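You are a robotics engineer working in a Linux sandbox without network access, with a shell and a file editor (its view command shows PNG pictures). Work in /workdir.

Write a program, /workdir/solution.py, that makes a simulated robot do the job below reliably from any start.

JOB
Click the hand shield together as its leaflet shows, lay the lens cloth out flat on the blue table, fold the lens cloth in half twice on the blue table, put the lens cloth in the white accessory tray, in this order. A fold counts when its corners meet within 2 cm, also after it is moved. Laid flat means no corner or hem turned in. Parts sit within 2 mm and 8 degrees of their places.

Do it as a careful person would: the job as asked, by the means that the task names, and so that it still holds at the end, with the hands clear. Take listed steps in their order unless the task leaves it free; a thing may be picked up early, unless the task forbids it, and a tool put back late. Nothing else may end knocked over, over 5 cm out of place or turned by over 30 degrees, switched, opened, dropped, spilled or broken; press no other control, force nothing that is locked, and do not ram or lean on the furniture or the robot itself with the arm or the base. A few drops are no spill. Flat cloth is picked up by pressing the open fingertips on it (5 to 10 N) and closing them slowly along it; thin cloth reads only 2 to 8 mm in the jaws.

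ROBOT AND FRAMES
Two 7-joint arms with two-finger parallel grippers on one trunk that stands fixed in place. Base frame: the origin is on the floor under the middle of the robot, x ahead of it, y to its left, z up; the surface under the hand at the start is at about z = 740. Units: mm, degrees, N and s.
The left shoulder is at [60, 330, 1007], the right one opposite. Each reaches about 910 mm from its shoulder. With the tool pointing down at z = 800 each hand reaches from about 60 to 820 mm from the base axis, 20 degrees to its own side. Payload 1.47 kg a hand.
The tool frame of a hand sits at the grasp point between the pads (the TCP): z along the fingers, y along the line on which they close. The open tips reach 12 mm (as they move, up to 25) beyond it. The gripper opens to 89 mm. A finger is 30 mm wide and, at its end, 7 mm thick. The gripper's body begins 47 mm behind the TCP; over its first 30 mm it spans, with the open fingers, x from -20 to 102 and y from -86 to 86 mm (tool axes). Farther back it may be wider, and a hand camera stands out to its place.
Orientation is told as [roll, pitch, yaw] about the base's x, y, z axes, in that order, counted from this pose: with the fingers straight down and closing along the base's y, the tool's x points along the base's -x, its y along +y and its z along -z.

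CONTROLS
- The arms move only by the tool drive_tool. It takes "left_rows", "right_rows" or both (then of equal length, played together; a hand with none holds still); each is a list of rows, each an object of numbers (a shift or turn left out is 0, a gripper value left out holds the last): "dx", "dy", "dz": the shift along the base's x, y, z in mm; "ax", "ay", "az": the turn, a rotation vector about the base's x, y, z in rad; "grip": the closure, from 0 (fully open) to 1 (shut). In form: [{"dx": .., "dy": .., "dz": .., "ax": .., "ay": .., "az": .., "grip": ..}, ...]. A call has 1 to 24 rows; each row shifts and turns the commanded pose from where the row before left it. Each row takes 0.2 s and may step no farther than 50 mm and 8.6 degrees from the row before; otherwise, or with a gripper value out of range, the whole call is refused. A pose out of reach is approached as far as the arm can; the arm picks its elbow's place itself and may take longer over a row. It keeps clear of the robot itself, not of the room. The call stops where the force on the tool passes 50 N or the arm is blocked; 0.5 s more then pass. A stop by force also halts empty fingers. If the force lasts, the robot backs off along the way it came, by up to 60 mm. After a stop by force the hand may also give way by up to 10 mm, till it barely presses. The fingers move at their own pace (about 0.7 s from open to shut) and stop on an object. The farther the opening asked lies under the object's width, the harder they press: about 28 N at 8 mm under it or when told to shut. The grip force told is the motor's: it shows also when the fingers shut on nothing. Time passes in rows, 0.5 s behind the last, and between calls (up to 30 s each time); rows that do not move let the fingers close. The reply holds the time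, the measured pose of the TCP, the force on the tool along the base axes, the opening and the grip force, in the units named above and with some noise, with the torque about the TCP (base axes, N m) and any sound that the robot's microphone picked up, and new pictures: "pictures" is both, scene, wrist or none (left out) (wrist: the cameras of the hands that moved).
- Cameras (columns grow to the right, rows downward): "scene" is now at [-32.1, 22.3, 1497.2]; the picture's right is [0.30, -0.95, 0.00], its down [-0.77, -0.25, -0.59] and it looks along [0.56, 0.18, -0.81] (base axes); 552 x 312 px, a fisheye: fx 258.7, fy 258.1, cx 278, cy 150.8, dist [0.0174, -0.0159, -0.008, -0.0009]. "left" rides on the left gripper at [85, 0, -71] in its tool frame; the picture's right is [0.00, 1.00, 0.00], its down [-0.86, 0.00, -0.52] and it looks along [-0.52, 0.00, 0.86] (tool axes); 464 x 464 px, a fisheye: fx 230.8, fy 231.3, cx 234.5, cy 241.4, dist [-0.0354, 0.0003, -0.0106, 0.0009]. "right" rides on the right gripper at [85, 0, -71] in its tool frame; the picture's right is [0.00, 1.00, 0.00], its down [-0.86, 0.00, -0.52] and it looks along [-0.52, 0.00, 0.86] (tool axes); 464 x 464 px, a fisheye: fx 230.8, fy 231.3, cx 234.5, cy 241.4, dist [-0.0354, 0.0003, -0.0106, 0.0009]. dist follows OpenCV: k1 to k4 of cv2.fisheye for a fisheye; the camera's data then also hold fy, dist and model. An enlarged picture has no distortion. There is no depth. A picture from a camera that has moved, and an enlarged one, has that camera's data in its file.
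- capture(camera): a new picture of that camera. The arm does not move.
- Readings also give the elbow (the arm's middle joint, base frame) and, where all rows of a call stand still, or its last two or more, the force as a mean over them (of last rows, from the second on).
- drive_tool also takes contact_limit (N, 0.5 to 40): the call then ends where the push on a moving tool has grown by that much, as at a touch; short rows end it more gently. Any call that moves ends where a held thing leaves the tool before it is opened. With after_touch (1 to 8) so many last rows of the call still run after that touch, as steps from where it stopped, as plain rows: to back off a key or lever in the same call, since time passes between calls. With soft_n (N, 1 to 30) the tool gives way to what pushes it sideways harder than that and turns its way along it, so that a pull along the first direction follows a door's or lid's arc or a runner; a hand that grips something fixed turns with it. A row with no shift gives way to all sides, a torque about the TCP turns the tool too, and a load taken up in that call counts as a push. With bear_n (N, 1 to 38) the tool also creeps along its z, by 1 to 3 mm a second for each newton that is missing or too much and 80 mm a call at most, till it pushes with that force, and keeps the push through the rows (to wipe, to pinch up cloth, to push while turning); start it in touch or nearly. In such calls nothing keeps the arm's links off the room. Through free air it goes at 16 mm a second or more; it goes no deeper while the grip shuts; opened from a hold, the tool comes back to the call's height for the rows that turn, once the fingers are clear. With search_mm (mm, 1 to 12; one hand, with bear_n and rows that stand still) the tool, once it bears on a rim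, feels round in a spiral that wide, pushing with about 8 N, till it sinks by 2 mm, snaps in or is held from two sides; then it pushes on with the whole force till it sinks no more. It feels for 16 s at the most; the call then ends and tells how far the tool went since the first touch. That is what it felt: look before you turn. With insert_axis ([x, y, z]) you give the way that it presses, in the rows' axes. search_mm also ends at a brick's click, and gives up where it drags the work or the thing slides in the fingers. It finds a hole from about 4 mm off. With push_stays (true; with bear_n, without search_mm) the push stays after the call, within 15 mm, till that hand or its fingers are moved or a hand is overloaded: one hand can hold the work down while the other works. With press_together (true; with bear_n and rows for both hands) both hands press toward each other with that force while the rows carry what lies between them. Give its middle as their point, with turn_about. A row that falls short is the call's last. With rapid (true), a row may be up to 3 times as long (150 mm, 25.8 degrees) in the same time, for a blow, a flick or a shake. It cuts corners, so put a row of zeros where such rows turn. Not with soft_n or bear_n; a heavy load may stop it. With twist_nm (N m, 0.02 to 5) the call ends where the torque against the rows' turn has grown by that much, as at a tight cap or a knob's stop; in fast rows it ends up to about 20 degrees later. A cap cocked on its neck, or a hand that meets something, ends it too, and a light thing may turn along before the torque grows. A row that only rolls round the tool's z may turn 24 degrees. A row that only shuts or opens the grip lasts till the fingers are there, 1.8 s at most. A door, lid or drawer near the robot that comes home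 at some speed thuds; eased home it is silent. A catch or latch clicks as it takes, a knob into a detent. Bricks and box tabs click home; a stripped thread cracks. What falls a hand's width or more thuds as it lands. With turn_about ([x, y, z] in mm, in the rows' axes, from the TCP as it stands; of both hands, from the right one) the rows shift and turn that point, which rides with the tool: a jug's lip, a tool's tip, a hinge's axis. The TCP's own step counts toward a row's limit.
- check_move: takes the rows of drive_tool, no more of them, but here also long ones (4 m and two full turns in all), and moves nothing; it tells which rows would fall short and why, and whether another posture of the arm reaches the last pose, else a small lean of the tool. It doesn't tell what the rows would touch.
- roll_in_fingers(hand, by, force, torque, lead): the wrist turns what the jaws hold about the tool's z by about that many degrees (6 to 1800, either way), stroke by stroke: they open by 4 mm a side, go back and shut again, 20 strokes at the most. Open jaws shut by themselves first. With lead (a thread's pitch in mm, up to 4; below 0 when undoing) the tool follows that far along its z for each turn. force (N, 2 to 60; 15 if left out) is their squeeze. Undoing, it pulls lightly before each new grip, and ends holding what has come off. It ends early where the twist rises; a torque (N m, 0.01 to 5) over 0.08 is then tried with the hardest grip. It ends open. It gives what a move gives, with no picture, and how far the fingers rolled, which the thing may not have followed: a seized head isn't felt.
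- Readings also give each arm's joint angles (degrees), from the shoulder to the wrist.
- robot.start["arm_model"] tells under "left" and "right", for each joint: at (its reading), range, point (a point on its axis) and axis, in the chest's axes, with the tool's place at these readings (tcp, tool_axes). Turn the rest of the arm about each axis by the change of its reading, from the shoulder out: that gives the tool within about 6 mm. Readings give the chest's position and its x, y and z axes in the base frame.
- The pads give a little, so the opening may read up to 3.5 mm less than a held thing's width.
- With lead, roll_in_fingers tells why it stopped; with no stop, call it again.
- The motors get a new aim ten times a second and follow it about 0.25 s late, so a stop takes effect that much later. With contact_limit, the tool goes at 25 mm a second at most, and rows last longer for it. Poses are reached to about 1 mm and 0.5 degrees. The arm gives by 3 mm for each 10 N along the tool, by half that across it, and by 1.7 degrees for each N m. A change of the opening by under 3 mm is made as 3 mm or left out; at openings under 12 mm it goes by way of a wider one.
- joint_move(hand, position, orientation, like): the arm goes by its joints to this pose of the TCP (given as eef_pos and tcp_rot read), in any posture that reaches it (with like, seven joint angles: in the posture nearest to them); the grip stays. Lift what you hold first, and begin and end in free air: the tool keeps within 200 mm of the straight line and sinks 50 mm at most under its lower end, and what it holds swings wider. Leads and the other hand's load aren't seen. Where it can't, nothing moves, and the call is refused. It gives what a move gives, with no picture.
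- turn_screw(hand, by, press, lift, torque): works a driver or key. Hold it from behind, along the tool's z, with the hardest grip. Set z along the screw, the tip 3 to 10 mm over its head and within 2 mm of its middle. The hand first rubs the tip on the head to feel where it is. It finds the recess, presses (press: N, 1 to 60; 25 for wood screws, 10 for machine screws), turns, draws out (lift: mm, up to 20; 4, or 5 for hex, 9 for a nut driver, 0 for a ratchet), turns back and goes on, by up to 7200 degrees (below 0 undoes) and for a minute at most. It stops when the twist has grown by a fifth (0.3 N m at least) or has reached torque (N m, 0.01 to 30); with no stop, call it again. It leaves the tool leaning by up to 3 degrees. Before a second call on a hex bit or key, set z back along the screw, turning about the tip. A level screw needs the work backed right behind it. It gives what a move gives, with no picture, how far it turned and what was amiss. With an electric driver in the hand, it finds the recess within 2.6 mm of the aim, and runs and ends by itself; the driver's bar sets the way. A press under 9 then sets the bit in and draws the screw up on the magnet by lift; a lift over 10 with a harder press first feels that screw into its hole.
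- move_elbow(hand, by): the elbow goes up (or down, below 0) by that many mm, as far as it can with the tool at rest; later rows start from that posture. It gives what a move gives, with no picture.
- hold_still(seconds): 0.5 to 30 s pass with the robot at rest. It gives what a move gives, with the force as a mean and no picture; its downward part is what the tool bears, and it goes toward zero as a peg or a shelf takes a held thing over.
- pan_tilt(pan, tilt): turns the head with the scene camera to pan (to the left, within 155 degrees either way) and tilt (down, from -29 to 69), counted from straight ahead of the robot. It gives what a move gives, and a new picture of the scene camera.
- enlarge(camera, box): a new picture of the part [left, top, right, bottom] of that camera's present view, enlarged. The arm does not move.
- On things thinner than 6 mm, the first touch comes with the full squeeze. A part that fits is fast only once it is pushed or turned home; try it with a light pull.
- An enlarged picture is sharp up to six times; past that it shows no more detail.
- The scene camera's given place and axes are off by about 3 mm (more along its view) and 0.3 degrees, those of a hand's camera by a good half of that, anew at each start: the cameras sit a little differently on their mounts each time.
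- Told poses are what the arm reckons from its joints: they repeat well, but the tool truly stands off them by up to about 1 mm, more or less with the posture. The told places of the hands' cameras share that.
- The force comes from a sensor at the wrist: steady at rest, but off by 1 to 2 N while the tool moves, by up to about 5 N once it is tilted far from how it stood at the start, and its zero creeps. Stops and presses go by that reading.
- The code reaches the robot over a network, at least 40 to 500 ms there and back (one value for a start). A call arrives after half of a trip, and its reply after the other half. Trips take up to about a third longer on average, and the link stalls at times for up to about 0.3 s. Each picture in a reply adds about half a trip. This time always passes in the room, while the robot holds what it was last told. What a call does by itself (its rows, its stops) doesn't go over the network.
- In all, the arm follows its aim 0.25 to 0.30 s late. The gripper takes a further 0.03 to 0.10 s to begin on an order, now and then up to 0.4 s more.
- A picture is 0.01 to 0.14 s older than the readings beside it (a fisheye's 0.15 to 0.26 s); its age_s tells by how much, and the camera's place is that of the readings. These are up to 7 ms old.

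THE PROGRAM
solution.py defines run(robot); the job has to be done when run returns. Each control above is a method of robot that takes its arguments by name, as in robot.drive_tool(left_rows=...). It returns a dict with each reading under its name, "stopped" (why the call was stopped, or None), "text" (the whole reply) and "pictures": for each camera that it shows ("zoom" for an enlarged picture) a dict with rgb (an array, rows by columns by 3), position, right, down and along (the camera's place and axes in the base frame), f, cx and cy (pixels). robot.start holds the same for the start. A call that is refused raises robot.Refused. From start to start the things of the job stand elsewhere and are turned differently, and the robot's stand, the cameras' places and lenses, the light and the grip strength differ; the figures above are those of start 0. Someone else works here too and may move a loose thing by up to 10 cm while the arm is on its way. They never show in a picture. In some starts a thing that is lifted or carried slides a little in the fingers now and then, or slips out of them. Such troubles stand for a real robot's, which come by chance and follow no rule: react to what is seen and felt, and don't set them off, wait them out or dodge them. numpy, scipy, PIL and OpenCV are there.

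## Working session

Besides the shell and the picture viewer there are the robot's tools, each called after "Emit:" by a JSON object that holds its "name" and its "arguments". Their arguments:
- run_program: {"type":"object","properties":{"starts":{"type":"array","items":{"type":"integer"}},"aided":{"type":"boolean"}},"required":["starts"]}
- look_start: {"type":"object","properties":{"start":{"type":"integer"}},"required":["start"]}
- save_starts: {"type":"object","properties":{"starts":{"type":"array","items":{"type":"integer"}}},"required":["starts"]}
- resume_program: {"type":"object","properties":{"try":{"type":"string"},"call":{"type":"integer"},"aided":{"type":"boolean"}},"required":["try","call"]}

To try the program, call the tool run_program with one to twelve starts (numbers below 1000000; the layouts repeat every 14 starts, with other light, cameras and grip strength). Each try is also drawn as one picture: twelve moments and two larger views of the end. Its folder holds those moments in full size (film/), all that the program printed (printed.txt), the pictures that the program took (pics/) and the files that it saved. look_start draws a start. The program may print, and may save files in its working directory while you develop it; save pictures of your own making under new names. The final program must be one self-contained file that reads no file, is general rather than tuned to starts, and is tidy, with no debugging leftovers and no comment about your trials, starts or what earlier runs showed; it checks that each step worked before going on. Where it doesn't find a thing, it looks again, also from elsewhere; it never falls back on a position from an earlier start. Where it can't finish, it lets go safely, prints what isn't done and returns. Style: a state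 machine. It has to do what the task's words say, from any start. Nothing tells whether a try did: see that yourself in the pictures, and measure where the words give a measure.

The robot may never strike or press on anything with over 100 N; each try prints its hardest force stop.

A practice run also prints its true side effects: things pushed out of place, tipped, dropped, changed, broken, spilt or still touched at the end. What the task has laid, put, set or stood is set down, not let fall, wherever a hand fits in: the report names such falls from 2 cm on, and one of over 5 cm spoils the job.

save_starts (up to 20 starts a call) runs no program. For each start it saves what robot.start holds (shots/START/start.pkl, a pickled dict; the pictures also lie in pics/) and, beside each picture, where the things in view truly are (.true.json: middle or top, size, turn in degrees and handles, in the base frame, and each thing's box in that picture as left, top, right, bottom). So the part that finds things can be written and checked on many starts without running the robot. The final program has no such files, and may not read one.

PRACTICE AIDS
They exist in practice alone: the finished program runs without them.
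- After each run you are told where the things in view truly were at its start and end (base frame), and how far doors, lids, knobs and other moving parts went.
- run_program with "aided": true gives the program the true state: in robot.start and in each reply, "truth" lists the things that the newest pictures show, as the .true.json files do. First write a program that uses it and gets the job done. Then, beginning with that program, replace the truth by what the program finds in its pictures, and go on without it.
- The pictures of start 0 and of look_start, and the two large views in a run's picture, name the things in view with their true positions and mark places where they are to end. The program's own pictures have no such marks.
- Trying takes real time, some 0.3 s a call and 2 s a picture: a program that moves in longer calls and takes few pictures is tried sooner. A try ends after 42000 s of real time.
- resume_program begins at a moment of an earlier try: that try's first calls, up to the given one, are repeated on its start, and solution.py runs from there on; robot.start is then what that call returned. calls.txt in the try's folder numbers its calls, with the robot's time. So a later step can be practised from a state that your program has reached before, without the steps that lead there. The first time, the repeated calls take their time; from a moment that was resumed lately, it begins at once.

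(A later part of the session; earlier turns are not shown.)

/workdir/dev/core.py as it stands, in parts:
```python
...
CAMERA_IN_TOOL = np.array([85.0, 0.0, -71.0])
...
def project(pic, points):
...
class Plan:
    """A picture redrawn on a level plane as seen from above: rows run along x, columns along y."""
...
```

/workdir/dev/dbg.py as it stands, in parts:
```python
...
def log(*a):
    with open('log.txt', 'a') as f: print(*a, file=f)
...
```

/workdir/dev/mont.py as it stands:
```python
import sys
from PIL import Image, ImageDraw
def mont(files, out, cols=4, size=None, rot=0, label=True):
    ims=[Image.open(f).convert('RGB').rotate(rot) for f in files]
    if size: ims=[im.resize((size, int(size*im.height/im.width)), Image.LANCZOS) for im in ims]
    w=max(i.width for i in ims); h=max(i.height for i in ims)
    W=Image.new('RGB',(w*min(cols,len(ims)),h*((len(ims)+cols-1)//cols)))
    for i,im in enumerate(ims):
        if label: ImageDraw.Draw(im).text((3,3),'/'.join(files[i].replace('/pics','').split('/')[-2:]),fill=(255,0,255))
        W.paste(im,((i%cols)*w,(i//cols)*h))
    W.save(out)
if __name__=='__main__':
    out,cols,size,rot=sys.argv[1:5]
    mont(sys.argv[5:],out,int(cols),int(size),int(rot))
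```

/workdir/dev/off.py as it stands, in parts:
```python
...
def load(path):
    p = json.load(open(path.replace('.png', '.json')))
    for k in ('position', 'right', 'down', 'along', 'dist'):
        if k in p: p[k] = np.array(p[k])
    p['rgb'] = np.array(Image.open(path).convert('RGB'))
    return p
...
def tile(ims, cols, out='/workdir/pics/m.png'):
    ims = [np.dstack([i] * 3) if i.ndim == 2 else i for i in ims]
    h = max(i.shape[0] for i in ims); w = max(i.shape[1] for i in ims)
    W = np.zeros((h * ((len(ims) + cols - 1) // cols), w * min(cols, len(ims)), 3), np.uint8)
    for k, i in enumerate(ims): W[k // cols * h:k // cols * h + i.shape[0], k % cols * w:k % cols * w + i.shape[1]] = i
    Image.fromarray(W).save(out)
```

View /workdir/pics/m.png

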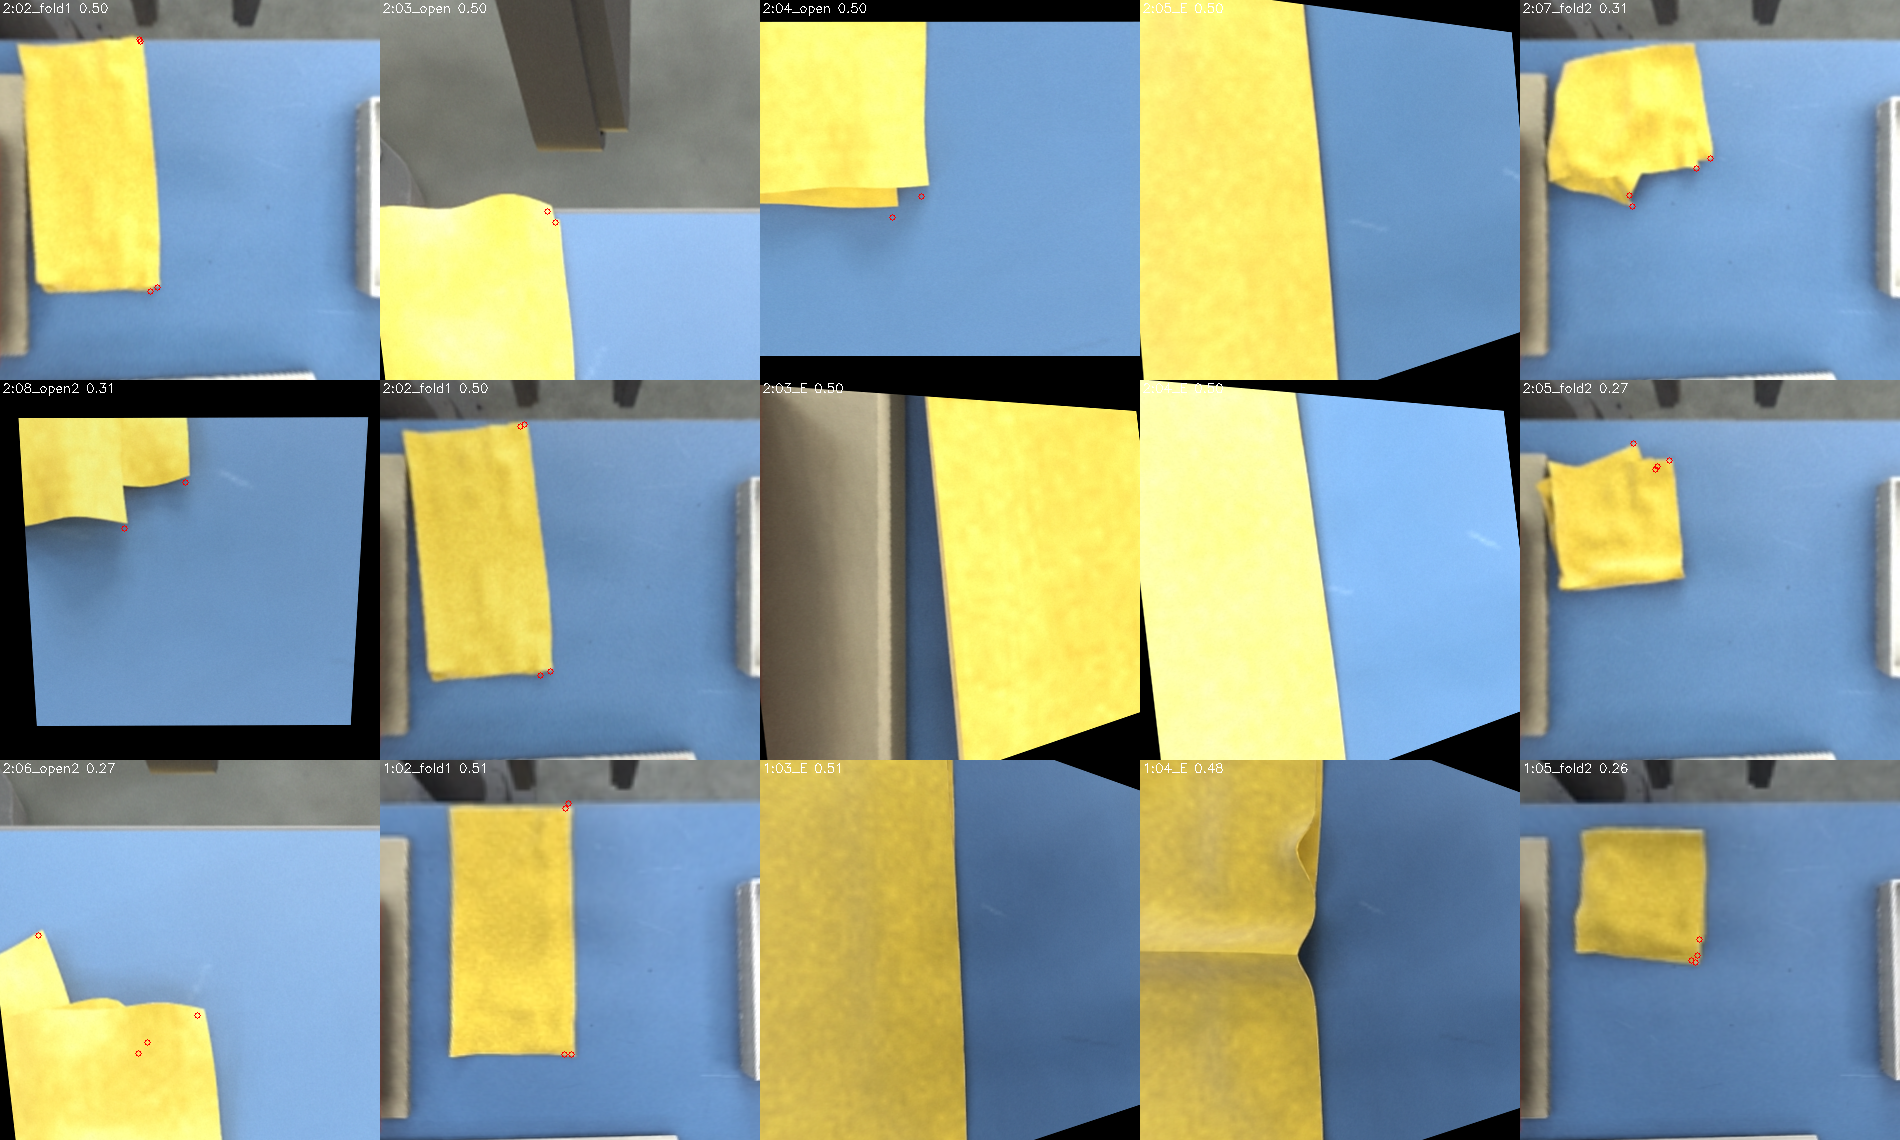

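```bash
cd /workdir; ls runs/021_start2/pics; python3 dev/mont.py pics/m2.png 3 520 0 $(for r in 021 022 023; do ls runs/${r}_start2/pics/*zoom.png | tail -2 | head -1; done) $(for r in 021 022 023; do ls runs/${r}_start2/pics/*zoom.png | tail -1; done); grep -h "GRIP\|cloth" runs/016_start2/log.txt | tail -14; grep -h "GRIP\|cloth" runs/017_start2/log.txt;  grep -h "GRIP\|cloth" runs/018_start2/log.txt; grep -h GRIP runs/019_start2/log.txt
```

```text
173_zoom.json
173_zoom.png
175_zoom.json
175_zoom.png
178_zoom.json
178_zoom.png
180_zoom.json
180_zoom.png
   cloth open [[611, 471, 741], [605, 479, 742], [311, 457, 741], [314, 459, 741]] 756.0 0.5
   cloth E [[611, 471, 741], [605, 479, 742], [311, 457, 741], [314, 459, 741]] 756.0 0.5
GRIP left [456. 451. 744. 274.   1. -18.] 42 -> 2.0 28.3
   cloth E lifted [[592, 487, 741], [580, 494, 742], [328, 475, 741], [331, 476, 741]] 772.0 0.46
   cloth O [[594, 486, 741], [578, 519, 742], [324, 501, 741], [329, 476, 741]] 773.0 0.5
GRIP right [463. 371. 748. 274.  -3.  36.] 42 -> 3.1 3.4
   cloth E 60 [[578, 474, 741], [556, 513, 741], [347, 501, 741], [344, 467, 741]] 815.0 0.41
   cloth hang2 [[511, 432, 741], [518, 509, 770], [513, 509, 768], [498, 416, 741]] 915.0 0.1
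   cloth laid2 [[508, 425, 741], [480, 494, 744], [454, 517, 748], [495, 421, 741]] 772.0 0.29
   cloth fold2 [[509, 425, 741], [465, 502, 747], [453, 518, 745], [496, 422, 741]] 767.0 0.31
   cloth open2 [[509, 425, 741], [465, 502, 747], [453, 518, 745], [496, 422, 741]] 767.0 0.31
GRIP left [346. 335. 743. 235.  -7. -10.] 40 -> 1.7 27.9
   cloth carried [[404, 867, 810], [348, 887, 801], [365, 865, 757], [427, 848, 772]] 984.0 0.13
   cloth tray [[467, 829, 749], [430, 862, 750], [396, 862, 745], [480, 834, 749]] 784.0 0.26
   cloth closed [[577, 491, 741], [565, 498, 742], [356, 498, 741], [355, 495, 741]] 771.0 0.44
   cloth lifted [[575, 490, 741], [560, 497, 742], [355, 496, 741], [354, 494, 741]] 782.0 0.44
   cloth  [[575, 490, 741], [560, 497, 742], [355, 496, 741], [354, 494, 741]] 782.0 0.44
   cloth closed [[574, 482, 741], [554, 493, 742], [357, 495, 741], [366, 495, 741]] 776.0 0.44
   cloth lifted [[568, 484, 741], [547, 494, 742], [356, 493, 741], [364, 493, 741]] 789.0 0.44
   cloth  [[568, 484, 741], [547, 494, 742], [356, 493, 741], [364, 493, 741]] 789.0 0.44
   cloth closed [[566, 483, 741], [537, 488, 745], [347, 488, 741], [355, 490, 741]] 771.0 0.43
   cloth lifted [[566, 482, 741], [544, 477, 751], [347, 488, 741], [355, 490, 741]] 771.0 0.43
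   cloth  [[566, 482, 741], [544, 477, 751], [347, 488, 741], [355, 490, 741]] 771.0 0.43
   cloth closed [[578, 479, 741], [564, 481, 744], [375, 486, 748], [376, 487, 741]] 769.0 0.41
   cloth lifted [[578, 479, 741], [564, 481, 744], [370, 482, 754], [374, 487, 741]] 770.0 0.41
   cloth  [[578, 479, 741], [564, 481, 744], [370, 482, 754], [374, 487, 741]] 770.0 0.41
   cloth closed [[541, 487, 741], [527, 481, 747], [387, 488, 747], [379, 486, 741]] 779.0 0.34
   cloth lifted [[534, 488, 741], [516, 482, 744], [387, 487, 749], [379, 485, 741]] 794.0 0.32
   cloth end [[545, 485, 741], [532, 489, 742], [384, 484, 747], [380, 484, 741]] 777.0 0.36
GRIP left [456. 450. 744. 275.   1. -18.] 62 -> 3.1 6.7
   cloth E lifted [[583, 486, 741], [562, 496, 742], [345, 486, 741], [343, 485, 741]] 772.0 0.45
   cloth O [[586, 506, 741], [568, 520, 742], [338, 515, 741], [327, 503, 741]] 773.0 0.45
GRIP right [462. 387. 749. 275.  -3.  42.] 62 -> 2.8 9.1
   cloth E 60 [[555, 483, 741], [543, 502, 742], [361, 504, 741], [351, 492, 741]] 830.0 0.32
   cloth hang2 [[518, 477, 757], [514, 490, 770], [500, 509, 775], [513, 488, 756]] 920.0 0.08
   cloth laid2 [[480, 473, 741], [470, 491, 745], [438, 521, 747], [475, 496, 744]] 786.0 0.23
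   cloth fold2 [[473, 454, 742], [456, 475, 746], [439, 518, 747], [474, 490, 745]] 762.0 0.31
   cloth open2 [[473, 454, 742], [456, 475, 746], [439, 518, 747], [474, 490, 745]] 762.0 0.31
GRIP left [315. 357. 743. 225.  -8.  -9.] 40 -> 3.1 28.7
   cloth carried [[381, 899, 840], [359, 896, 845], [361, 849, 805], [364, 870, 806]] 1008.0 0.11
   cloth tray [[464, 856, 749], [445, 840, 750], [402, 821, 749], [415, 837, 756]] 777.0 0.28
GRIP right [484. 375. 750. 274.  -3.  44.] 42 -> 2.0 5.6 [-0.6  0.4  6.7]
GRIP left [464. 623. 743. 274.   1. -12.] 42 -> 2.5 3.6 [ 0.1 -0.9  7.4]
GRIP right [474. 364. 750. 277.  -5.  45.] 54 -> 2.8 7.8 [-0.   2.4  6.7]
GRIP left [463. 461. 744. 277.   2. -18.] 54 -> 3.1 6.5 [ 0.1 -1.   5.3]
GRIP left [505. 348. 743. 323.  10.  -7.] 40 -> 7.3 22.8 [-0.2  1.3 12.9]
```

View /workdir/pics/m2.png

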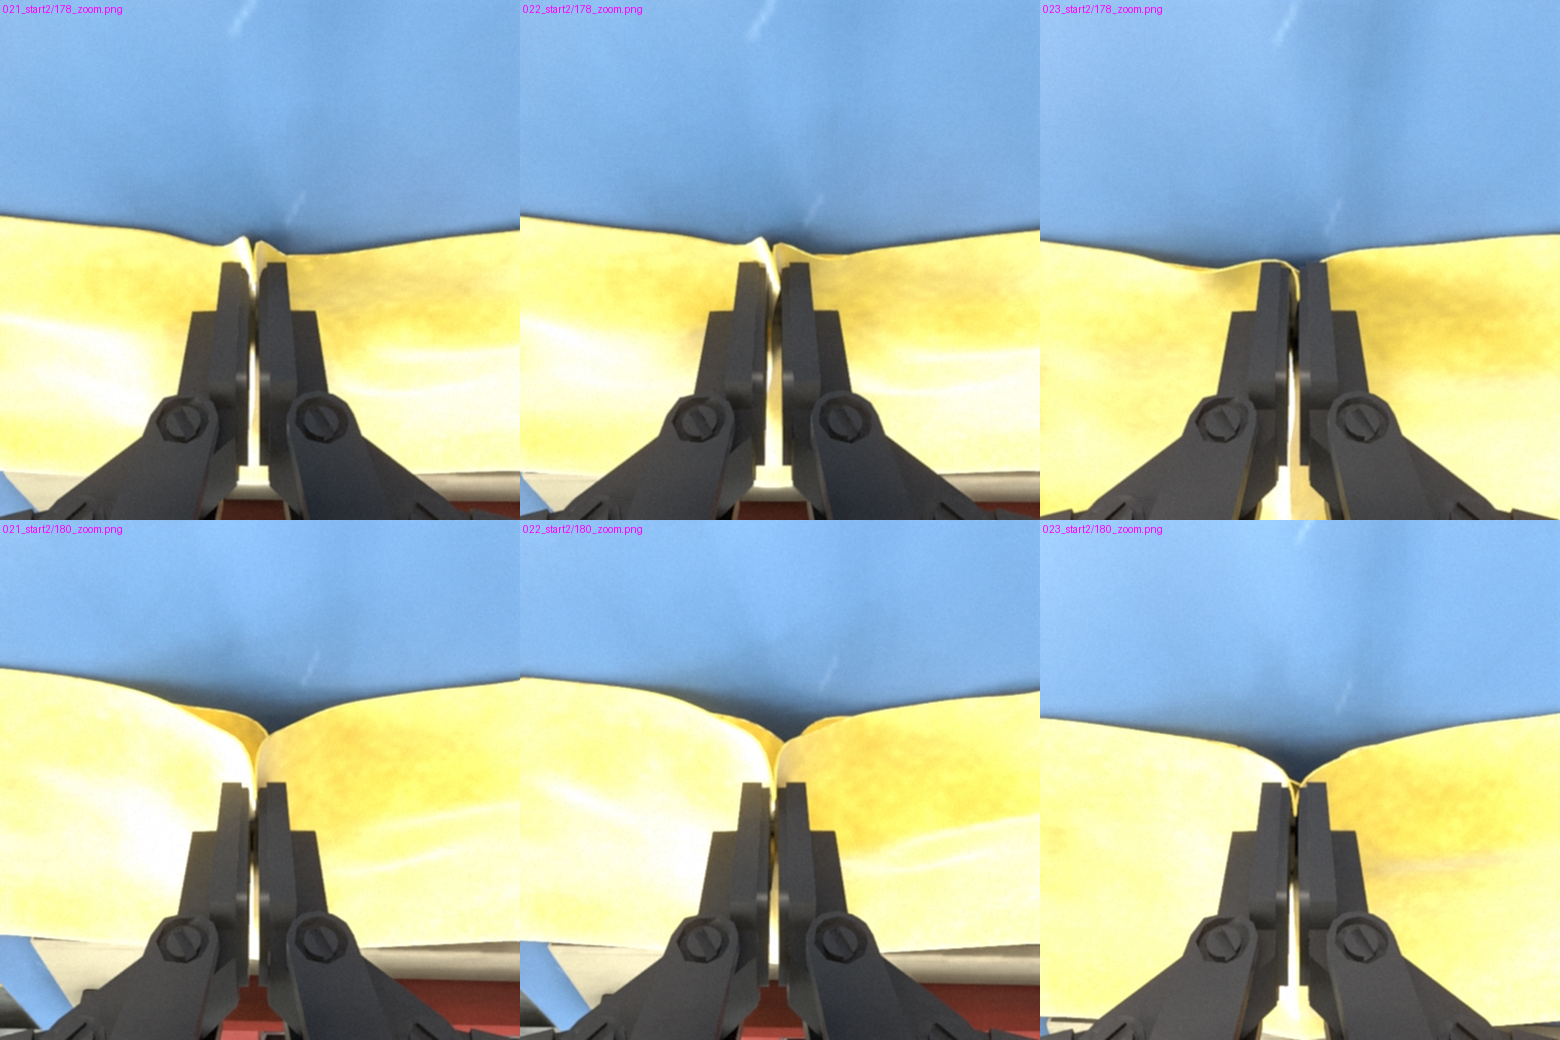

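```bash
cd /workdir
ls shots/2/pics; cat shots/2/pics/000_left.json; cat dev/e9.py
python3 - <<'E'
import sys; sys.path.insert(0,'/workdir/dev')
from off import *
ims=[]
for k in (0,1,2,3,4,5):
    p=load(f'/workdir/shots/{k}/pics/000_left.png')
    ims.append(cv2.resize(p['rgb'][220:400,100:370],None,fx=2.3,fy=2.3,interpolation=cv2.INTER_CUBIC))
tile(ims,3)
E
```

```text
000_left.json
000_left.png
000_left.true.json
000_right.json
000_right.png
000_right.true.json
000_scene.json
000_scene.png
000_scene.true.json
{"position": [290.7, 267.5, 1164.6], "right": [-0.0005, 1.0, -0.0011], "down": [0.8555, 0.0011, 0.5177], "along": [0.5177, -0.0008, -0.8555], "f": 230.8, "cx": 234.5, "cy": 241.4, "fy": 231.3, "dist": [-0.0354, 0.0003, -0.0106, 0.0009], "model": "fisheye", "age_s": 0.214}def flatten(C):
    rig, L, R = C.rig, C.L, C.R
    C.park_right(); shape = C.survey('heap'); kites = 0; dragged = False
    for attempt in range(9):
        if rig.last['t'] > OPT['until']: return None
        try:
            hem = C.near_hem(shape)
            if hem and hem[2]:
                C.lay_back(shape, *hem[:2]); C.slide_on(C.survey('hung'))
                shape = C.survey('flat'); dragged = False
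                if C.flat(shape): return shape
                continue
            if hem and not dragged and 190 < length(hem[1] - hem[0]) < 285:
                way = unit(hem[1] - hem[0]); dragged = True
                C.drag(hem[1] + 30 * shape.inward(hem[1]), way * min(C.o[1] + 385 - hem[1][1], 2 * (292 - length(hem[1] - hem[0])) + 25))
                shape = C.survey('dragged'); continue
            dragged = False; kites += 1
            C.kite(shape, (180, -90)[kites % 2]); C.spread(False)
            let_go(rig, [L], 45); C.second_corner(C.survey('spread1')); C.spread(True)
        except Trouble as e:
            log('TROUBLE', e)
        let_go(rig, [L, R], 45); C.park_right(); shape = C.survey('spread2')

def run(robot):
    rig = Rig(robot); k = which(robot); L, R = rig.left, rig.right
    OPT.update(along=k % 2, slide=k // 2 % 2, dlean=(12, -12)[k // 4 % 2], carry=k % 3, open1=44, open2=44, inset=(5, 8)[k // 3 % 2], lean2=18, until=330)
    log(OPT)
    rig.capture('scene'); T = rig.seen
    B = truth(T, 'short kitting board')['centre']; x0, y0 = B[0] - 200, B[1] + 192.5
    t = truth(T, 'white accessory tray') or truth(robot.start, 'white accessory tray'); home = np.array((t.get('top') or t['centre'])[:2]); slant = wrap(t['yaw'], 90)
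    C = Cloth(rig, x0, y0); C.park_right()
    move_tray(rig, home, slant, [home[0], y0 + 512], 0)
    shape = flatten(C)
    if not shape: return
    C.fold_one(shape.corners()); C.park_right()
    C.fold_two(C.measure(C.survey('fold1'), 'fold1?')[0]); C.park_right()
    c = C.measure(C.survey('fold2'), 'fold2?')[0]
    t = truth(rig.seen, 'white accessory tray')
    move_tray(rig, np.array((t.get('top') or t['centre'])[:2]), wrap(t['yaw'], 90), home, slant)
    C.carry(c, home, slant)
    look_down(rig, L, home, 260, 130, 'tray')
```

View /workdir/pics/m.png

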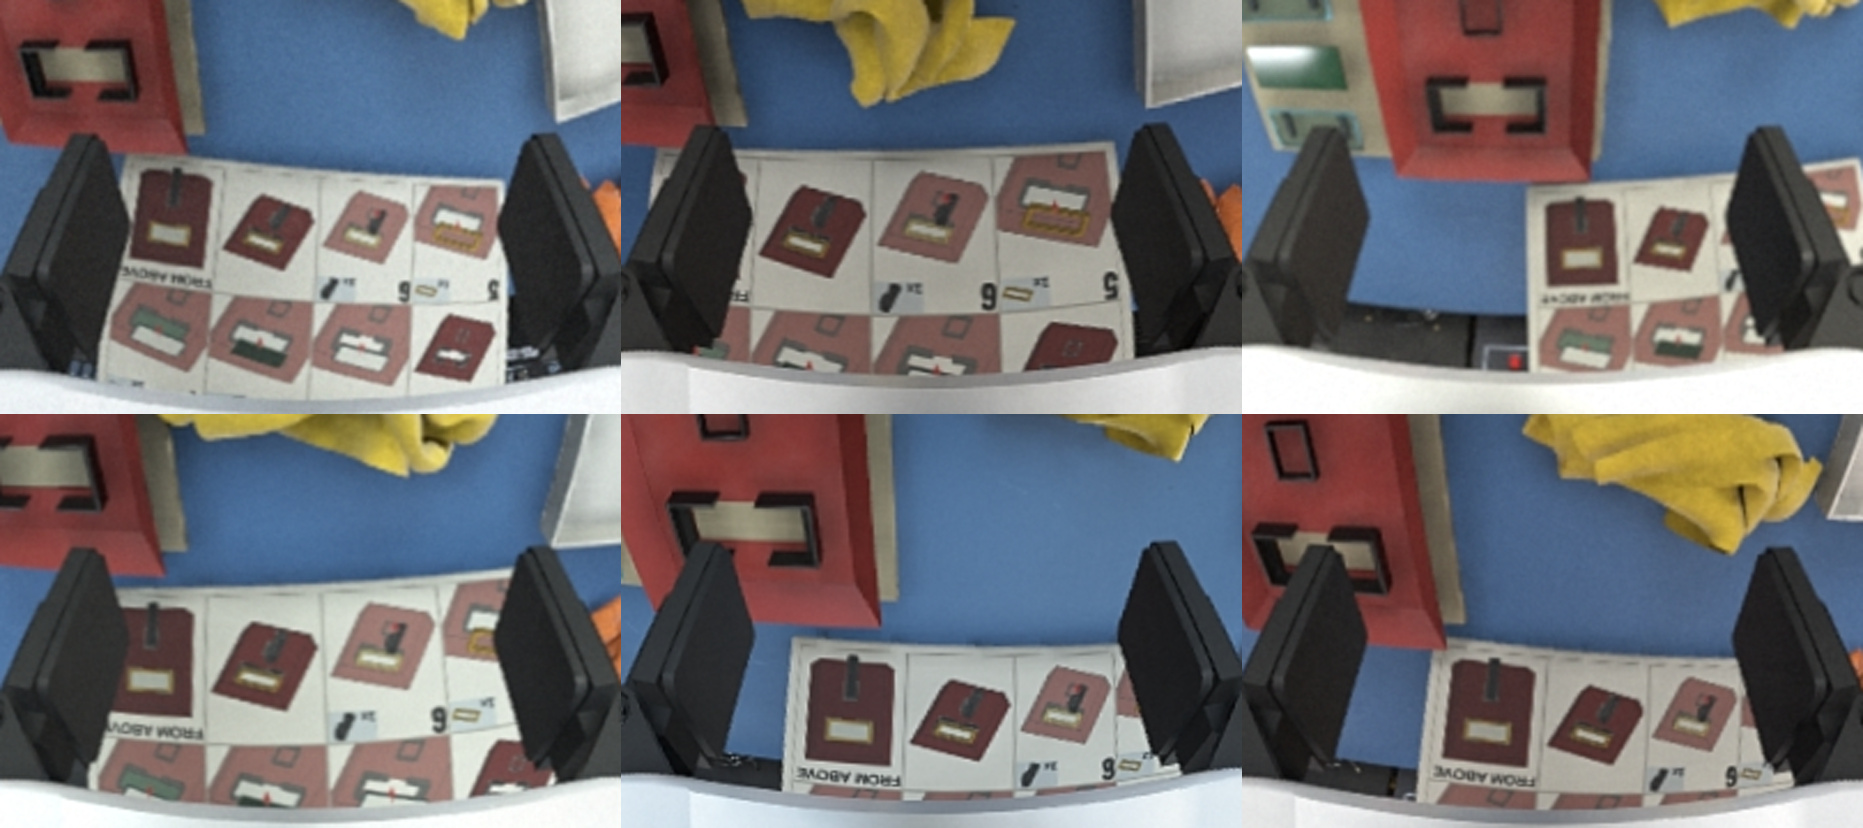

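```bash
cd /workdir; cat > dev/cal.py <<'E'
import sys; sys.path.insert(0,'/workdir/dev')
from off import *
CAMERA_AXES = np.array([[0, 1, 0], [-0.8555, 0, -0.5177], [-0.5177, 0, 0.8555]])
def outline(G):
    pts, nrm = [], []
    a, t, z, w = G
    for s in (-1, 1):
        c = np.array([[a, w + t, z - 14], [a, w + t, z], [a, w, z], [-a, w, z], [-a, w, z - 14]]) * [1, s, 1]
        for p, q in zip(c, c[1:]):
            for f in np.linspace(.2, .8, 8): pts.append((p + f * (q - p), s * (q - p)))
    return np.array([p for p, _ in pts]), np.array([d for _, d in pts])
def fit(pic, G=(15, 7, 12.6, 44.45)):
    P, D = outline(G)
    lens = dict(pic, position=CAMERA_IN_TOOL, right=CAMERA_AXES[0], down=CAMERA_AXES[1], along=CAMERA_AXES[2])
    img = np.log(cv2.GaussianBlur(pic['rgb'].astype(np.float32), (0, 0), .6).max(2) + 10)
    d = project(lens, P + .01 * D) - project(lens, P); n = d[:, ::-1] * [1, -1] / np.linalg.norm(d, axis=1)[:, None]
    def score(shift, gap):
        q = project(lens, P - shift)
        s = [ndimage.map_coordinates(img, (q + k * gap * n).T[::-1], order=1) for k in (1, -1)]
        return np.mean(np.minimum(s[0] - s[1], .7))
    g = np.arange(-6, 6.1, 1.5)
    best = max((np.array([x, y, z]) for x in g for y in g for z in g), key=lambda s: score(s, 2))
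    r = optimize.minimize(lambda s: -score(s, .8), best, method='Nelder-Mead', options=dict(initial_simplex=best + np.r_[np.zeros((1, 3)), np.eye(3)]))
    return r.x, -r.fun, project(lens, P - r.x)
if __name__ == '__main__':
    out, ims = [], []
    for k in list(range(14)) + [14, 15, 24, 28, 38, 1400, 1410]:
        for h in ('left', 'right'):
            p = load(f'/workdir/shots/{k}/pics/000_{h}.png'); x, s, q = fit(p); out.append(x); print(k, h, np.round(x, 1), round(s, 2))
            if k < 6:
                im = cv2.resize(p['rgb'][260:360, 100:370], None, fx=2.3, fy=2.3, interpolation=cv2.INTER_CUBIC)
                for u in q: cv2.circle(im, tuple(int(round(v)) for v in (u - [100, 260] + .5) * 2.3 - .5), 1, (0, 255, 0), -1)
                ims.append(im)
    print(np.mean(out, 0), np.median(out, 0), np.std(out, 0)); tile(ims, 3)
E
python3 dev/cal.py
```

```text
0 left [  1.2   0.4 -11.5] 0.14
0 right [-5.8 -7.5  5.1] 0.05
1 left [-1.1 -6.  -3.5] 0.07
1 right [-2.1  5.9  0.4] 0.1
2 left [ 1.6  6.1 -4.6] 0.04
2 right [-4.  -4.5 -6.1] 0.09
3 left [-5.1  6.2 -4.4] 0.08
3 right [-8.7  6.3 -0.4] 0.05
4 left [3.8 6.9 0.6] 0.04
4 right [-0.5 -5.4 -6.6] 0.09
5 left [-1.9 -5.3  2.1] 0.11
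5 right [ 2.6 -6.2 -4.1] 0.05
6 left [ 4.2 -5.7 -7.2] 0.03
6 right [ 2.6 -7.3 -6.4] 0.1
7 left [-1.7 -5.5 -3.3] 0.04
7 right [ 4.5 -5.9 -6.8] 0.04
8 left [-2.5 -6.9  1.8] 0.1
8 right [-0.1  5.7 -0.2] 0.04
9 left [-5.3 -9.6 -4.8] 0.1
9 right [ 2.8 -6.7 -5.9] 0.02
10 left [ 0.1  6.1 -2.5] 0.06
10 right [-6.1 -3.5 -4.9] 0.09
11 left [-6.1  5.8 -1.2] 0.08
11 right [ 5.1 -6.7 -1.7] 0.12
12 left [-11.   -7.8   1.9] 0.08
12 right [-7.7  5.3  8.1] 0.08
13 left [ 2.3  4.7 -6.6] 0.06
13 right [ 3.5 -6.1 -6.6] 0.05
14 left [ 6.6  6.4 -0.2] 0.08
14 right [ 0.8 -7.5 -9.8] 0.06
15 left [-2.2 -6.5 -3.7] 0.05
15 right [ 2.3 -7.1  6.1] 0.11
24 left [-6.4 -8.6 -7.1] 0.08
24 right [-5.7 -5.4  5. ] 0.04
28 left [-5.8  6.1 -6.7] 0.08
28 right [-0.7 -4.1 -5.8] 0.05
38 left [-7.6  6.6 -5.5] 0.09
38 right [-2.1 -5.5  3.7] 0.03
1400 left [ 2.6 -6.1  0.2] 0.1
1400 right [-4.5 -4.1 -7.1] 0.06
1410 left [ 0.9 -6.  -3.2] 0.02
1410 right [ 0.5 -6.  -5.3] 0.1
[-1.34565707 -2.25956317 -2.82392627] [-0.91307442 -5.46143914 -3.90462715] [4.22854906 5.73709486 4.40027238]
```

View /workdir/pics/m.png

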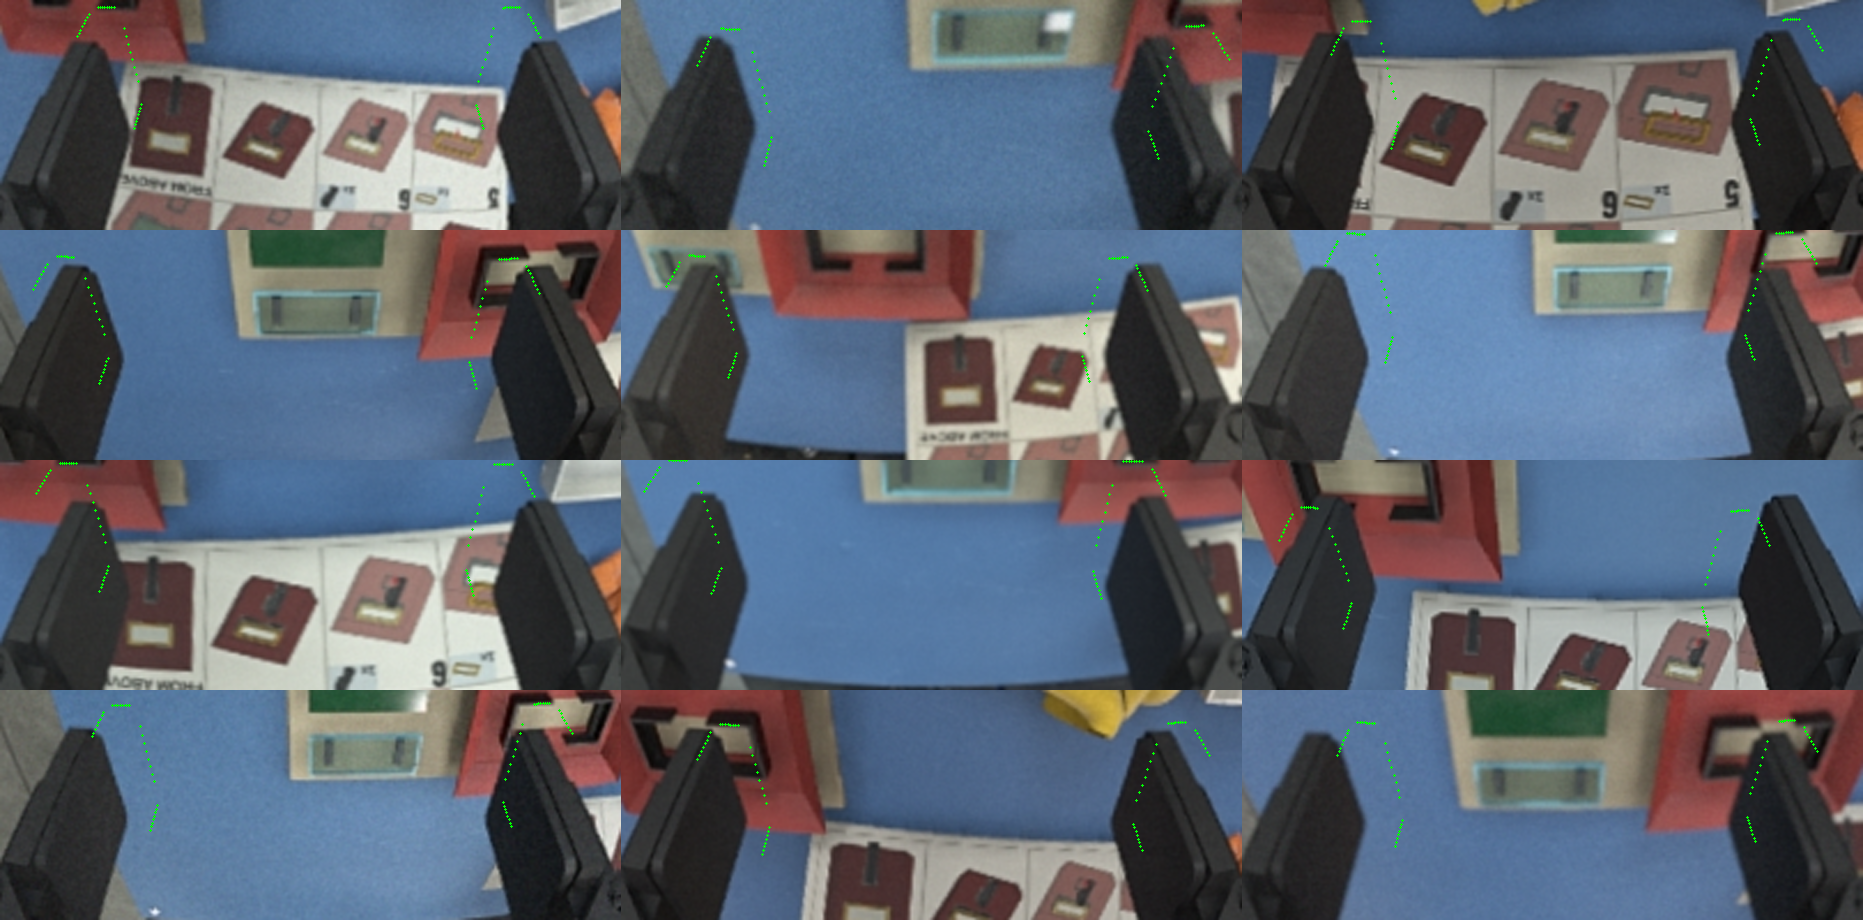

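```bash
cd /workdir; sed -i 's/d\[:, ::-1\] \* \[1, -1\]/d[:, ::-1] * [-1, 1]/' dev/cal.py; python3 dev/cal.py
```

```text
0 left [-1.7 -0.9  4.7] 0.52
0 right [-0.  -0.6  1.2] 0.44
1 left [-1.1 -0.   0.8] 0.55
1 right [-3.1  0.9  4.3] 0.54
2 left [-0.3  1.4  0.5] 0.45
2 right [-0.5  1.3  1.9] 0.48
3 left [-0.9 -0.3  3.6] 0.43
3 right [-0.8  1.2  1.2] 0.46
4 left [-1.9 -1.3  2.8] 0.52
4 right [-0.4  1.1  2. ] 0.59
5 left [-1.6  0.7  3.9] 0.5
5 right [-0.8  1.6  4.2] 0.43
6 left [0.2 1.1 1. ] 0.61
6 right [-0.1  0.9 -0.1] 0.61
7 left [-2.3 -0.3  3. ] 0.37
7 right [-1.9  1.2  3. ] 0.5
8 left [-1.6 -0.9  6.9] 0.54
8 right [-0.2 -2.   2.7] 0.48
9 left [-0.   0.2  1. ] 0.43
9 right [-0.8  1.7  1.6] 0.53
10 left [-1.2  0.9  1.4] 0.49
10 right [-1.2  2.5  2.9] 0.46
11 left [0.  0.1 1.5] 0.39
11 right [1.5 1.4 0.2] 0.45
12 left [-1.9  0.8  3.8] 0.36
12 right [ 0.8 -0.1  3.3] 0.42
13 left [-0.6  0.6  3.4] 0.53
13 right [-1.3  0.9  3.7] 0.48
14 left [-0.5 -1.5  2.2] 0.42
14 right [2.  2.5 2.6] 0.43
15 left [0.7 1.1 1.9] 0.39
15 right [0.1 0.9 0.5] 0.46
24 left [-1.4  1.3  2.3] 0.52
24 right [-0.6 -0.4  2.5] 0.48
28 left [-1.3 -1.4  3. ] 0.57
28 right [-0.8  2.5  3.9] 0.49
38 left [-2.1  1.8  5.8] 0.53
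38 right [-1.5  0.7  3.3] 0.55
1400 left [0.5 1.7 2.7] 0.5
1400 right [-0.4  1.   0.6] 0.51
1410 left [ 1.1 -0.1  0.4] 0.45
1410 right [-0.2  0.7  0.7] 0.59
[-0.66153435  0.59127294  2.4438615 ] [-0.67911263  0.88225629  2.51247363] [1.03004001 1.07317168 1.53432596]
```

View /workdir/pics/m.png

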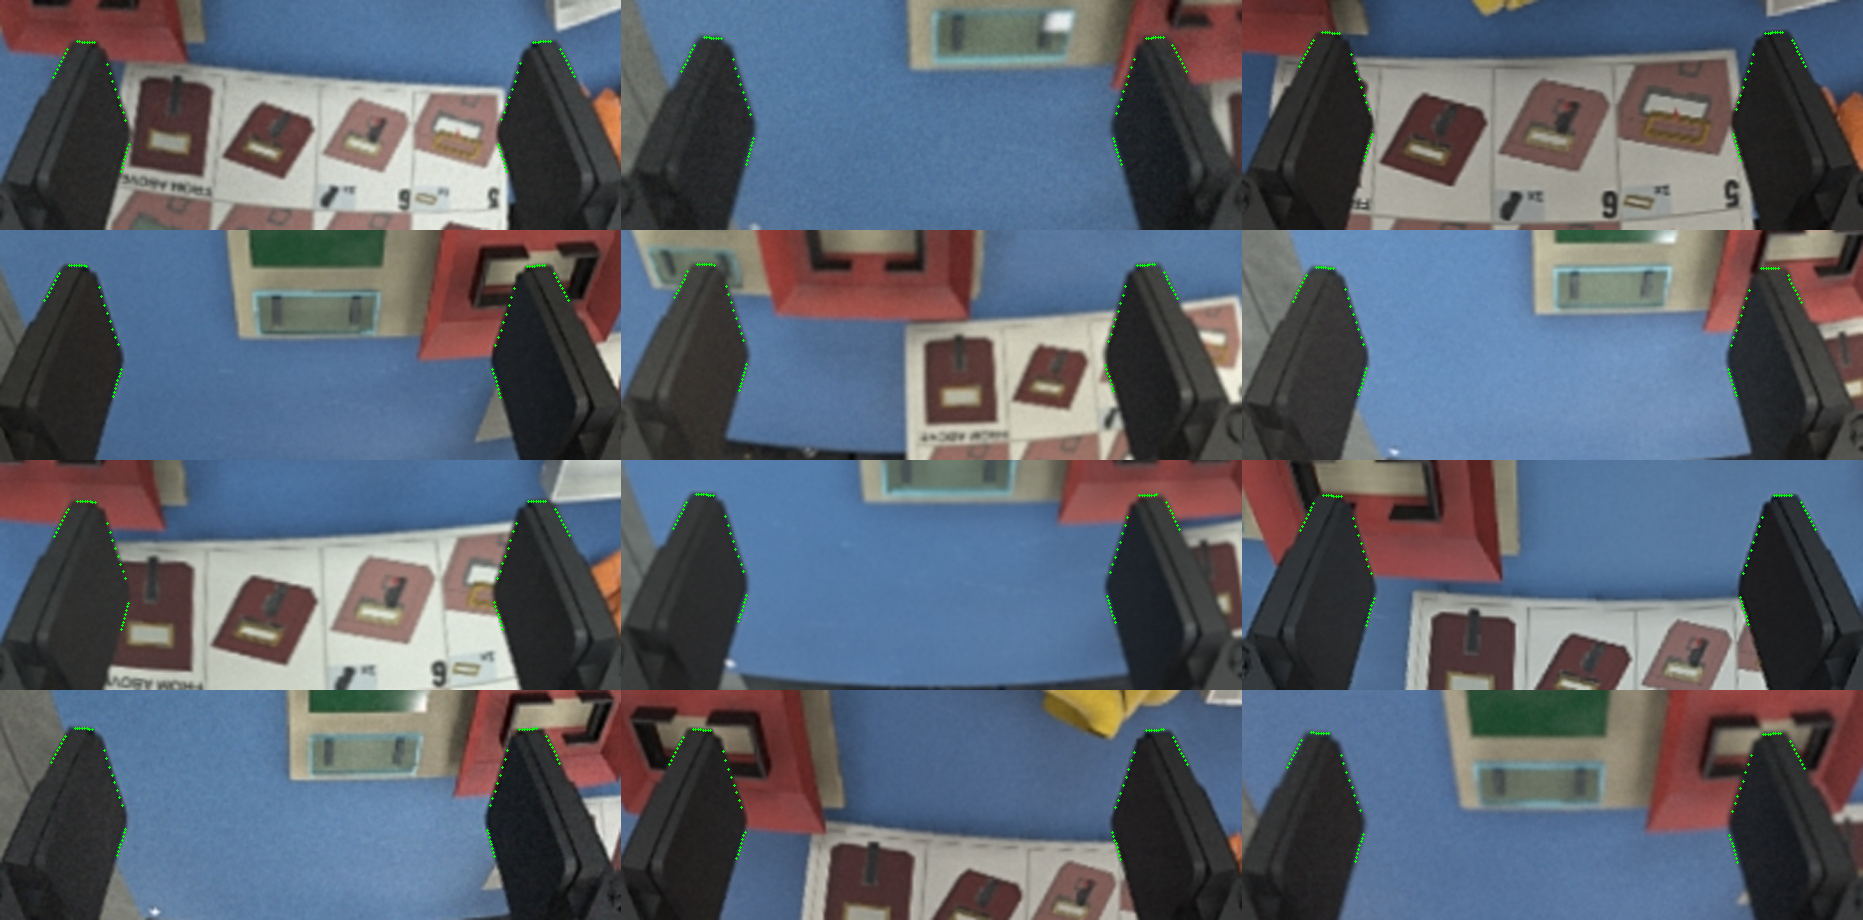

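```bash
cd /workdir; cat > /tmp/v.py <<'E'
import sys; sys.path.insert(0,'/workdir/dev')
from cal import *
rows=[]
for k in list(range(14)) + [14, 15, 24, 28, 38, 1400, 1410]:
    for h in ('left','right'):
        p = load(f'/workdir/shots/{k}/pics/000_{h}.png'); x, s, q = fit(p)
        T=json.load(open(f'/workdir/shots/{k}/pics/000_{h}.true.json'))
        T=T if isinstance(T,list) else T.get('things',T)
        g=[t for t in T if 'green' in t['name']]
        if not g: continue
        c=np.array(g[0]['centre'])
        R=np.array([p['right'],p['down'],p['along']]).T@CAMERA_AXES
        e=[]
        for sh in (np.zeros(3), x, x-[-.66,.59,2.44]):
            P=Plan(dict(p,position=p['position']+R@sh),c,(38,66),759.5,.5); r=P.rgb.astype(float)
            m=ndimage.binary_fill_holes(ndimage.binary_opening((r[...,0]<0.6*np.median(r[:6,:,0]))|(r[...,1]>1.3*r[...,0]),iterations=2))
            m=(m==True); 
            e+=[P.x[m].mean()-c[0],P.y[m].mean()-c[1]]; a=m.sum()/4/108/51
        if .93<a<1.2: rows.append(e); print(k,h,np.round(e,1),round(a,2),np.round(c-p['position']))
rows=np.array(rows); print(np.round(rows.mean(0),2),np.round(rows.std(0),2))
E
python3 /tmp/v.py
```

```text
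1 left [-1.3 -2.  -0.6 -1.8 -0.1 -2.4] 1.15 [ 152. -466. -318.]
1 right [-3.6 -2.5 -3.7 -1.7 -2.6 -2.2] 0.95 [ 256.    8. -338.]
3 left [-1.4 -4.  -2.1 -4.5 -1.7 -4.3] 1.06 [ 160. -414. -318.]
3 right [-3.7 -3.6 -3.7 -2.4 -3.  -2.9] 0.95 [ 182.   17. -346.]
4 left [-2.9 -1.2 -2.7 -1.3 -2.  -1.5] 1.11 [ 200. -340. -302.]
6 right [-3.  -1.6 -2.8 -0.7 -2.1 -1. ] 0.97 [ 182.   27. -316.]
7 right [-3.3 -3.3 -3.5 -1.9 -2.5 -2.7] 0.96 [ 260.  -29. -374.]
8 left [ 0.6 -3.6 -3.3  2.2 -2.  -0.7] 0.98 [ 291. -362. -377.]
9 right [-1.9 -4.1 -1.6 -2.6 -1.6 -2.9] 0.98 [  95.   44. -335.]
11 left [-3.6 -5.5 -4.5 -5.2 -3.8 -5.7] 1.09 [ 220. -428. -317.]
11 right [-2.1 -1.1 -3.8  0.3 -2.8 -0.3] 0.96 [ 279.   14. -402.]
13 right [ 0.2 -1.6 -1.4 -0.6 -0.1 -1.3] 0.97 [ 250.   -8. -310.]
14 left [-0.4 -0.7 -0.8 -0.9 -0.5 -1. ] 1.05 [ 149. -364. -352.]
14 right [ 2.9 -4.2 -0.7 -2.5  0.1 -2.4] 0.93 [ 186.   79. -322.]
15 left [ 2.2 -1.1 -0.1 -0.8  1.2 -1.2] 0.96 [ 293. -370. -402.]
15 right [-2.2 -3.4 -2.7 -2.6 -1.6 -3.1] 0.98 [ 258.   14. -356.]
24 left [-1.8 -0.9 -1.5 -1.3 -1.  -0.5] 1.01 [ 164. -364. -339.]
28 left [-3.2  2.8 -3.7  2.9 -2.8  1.9] 0.97 [ 146. -404. -309.]
28 right [-1.4 -3.5 -2.7 -1.2 -2.1 -1.6] 0.93 [ 182.   20. -331.]
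38 left [ 2.9 -5.3  1.9 -2.1  2.6 -1.4] 1.12 [ 152. -419. -327.]
38 right [-2.1 -2.8 -2.3 -2.8 -1.7 -2.9] 0.98 [ 189.   86. -354.]
1410 right [-0.8 -2.5 -1.  -1.9 -0.3 -2.2] 0.98 [ 182.   38. -324.]
[-1.37 -2.54 -2.14 -1.53 -1.39 -1.93] [1.98 1.79 1.5  1.76 1.46 1.5 ]
```

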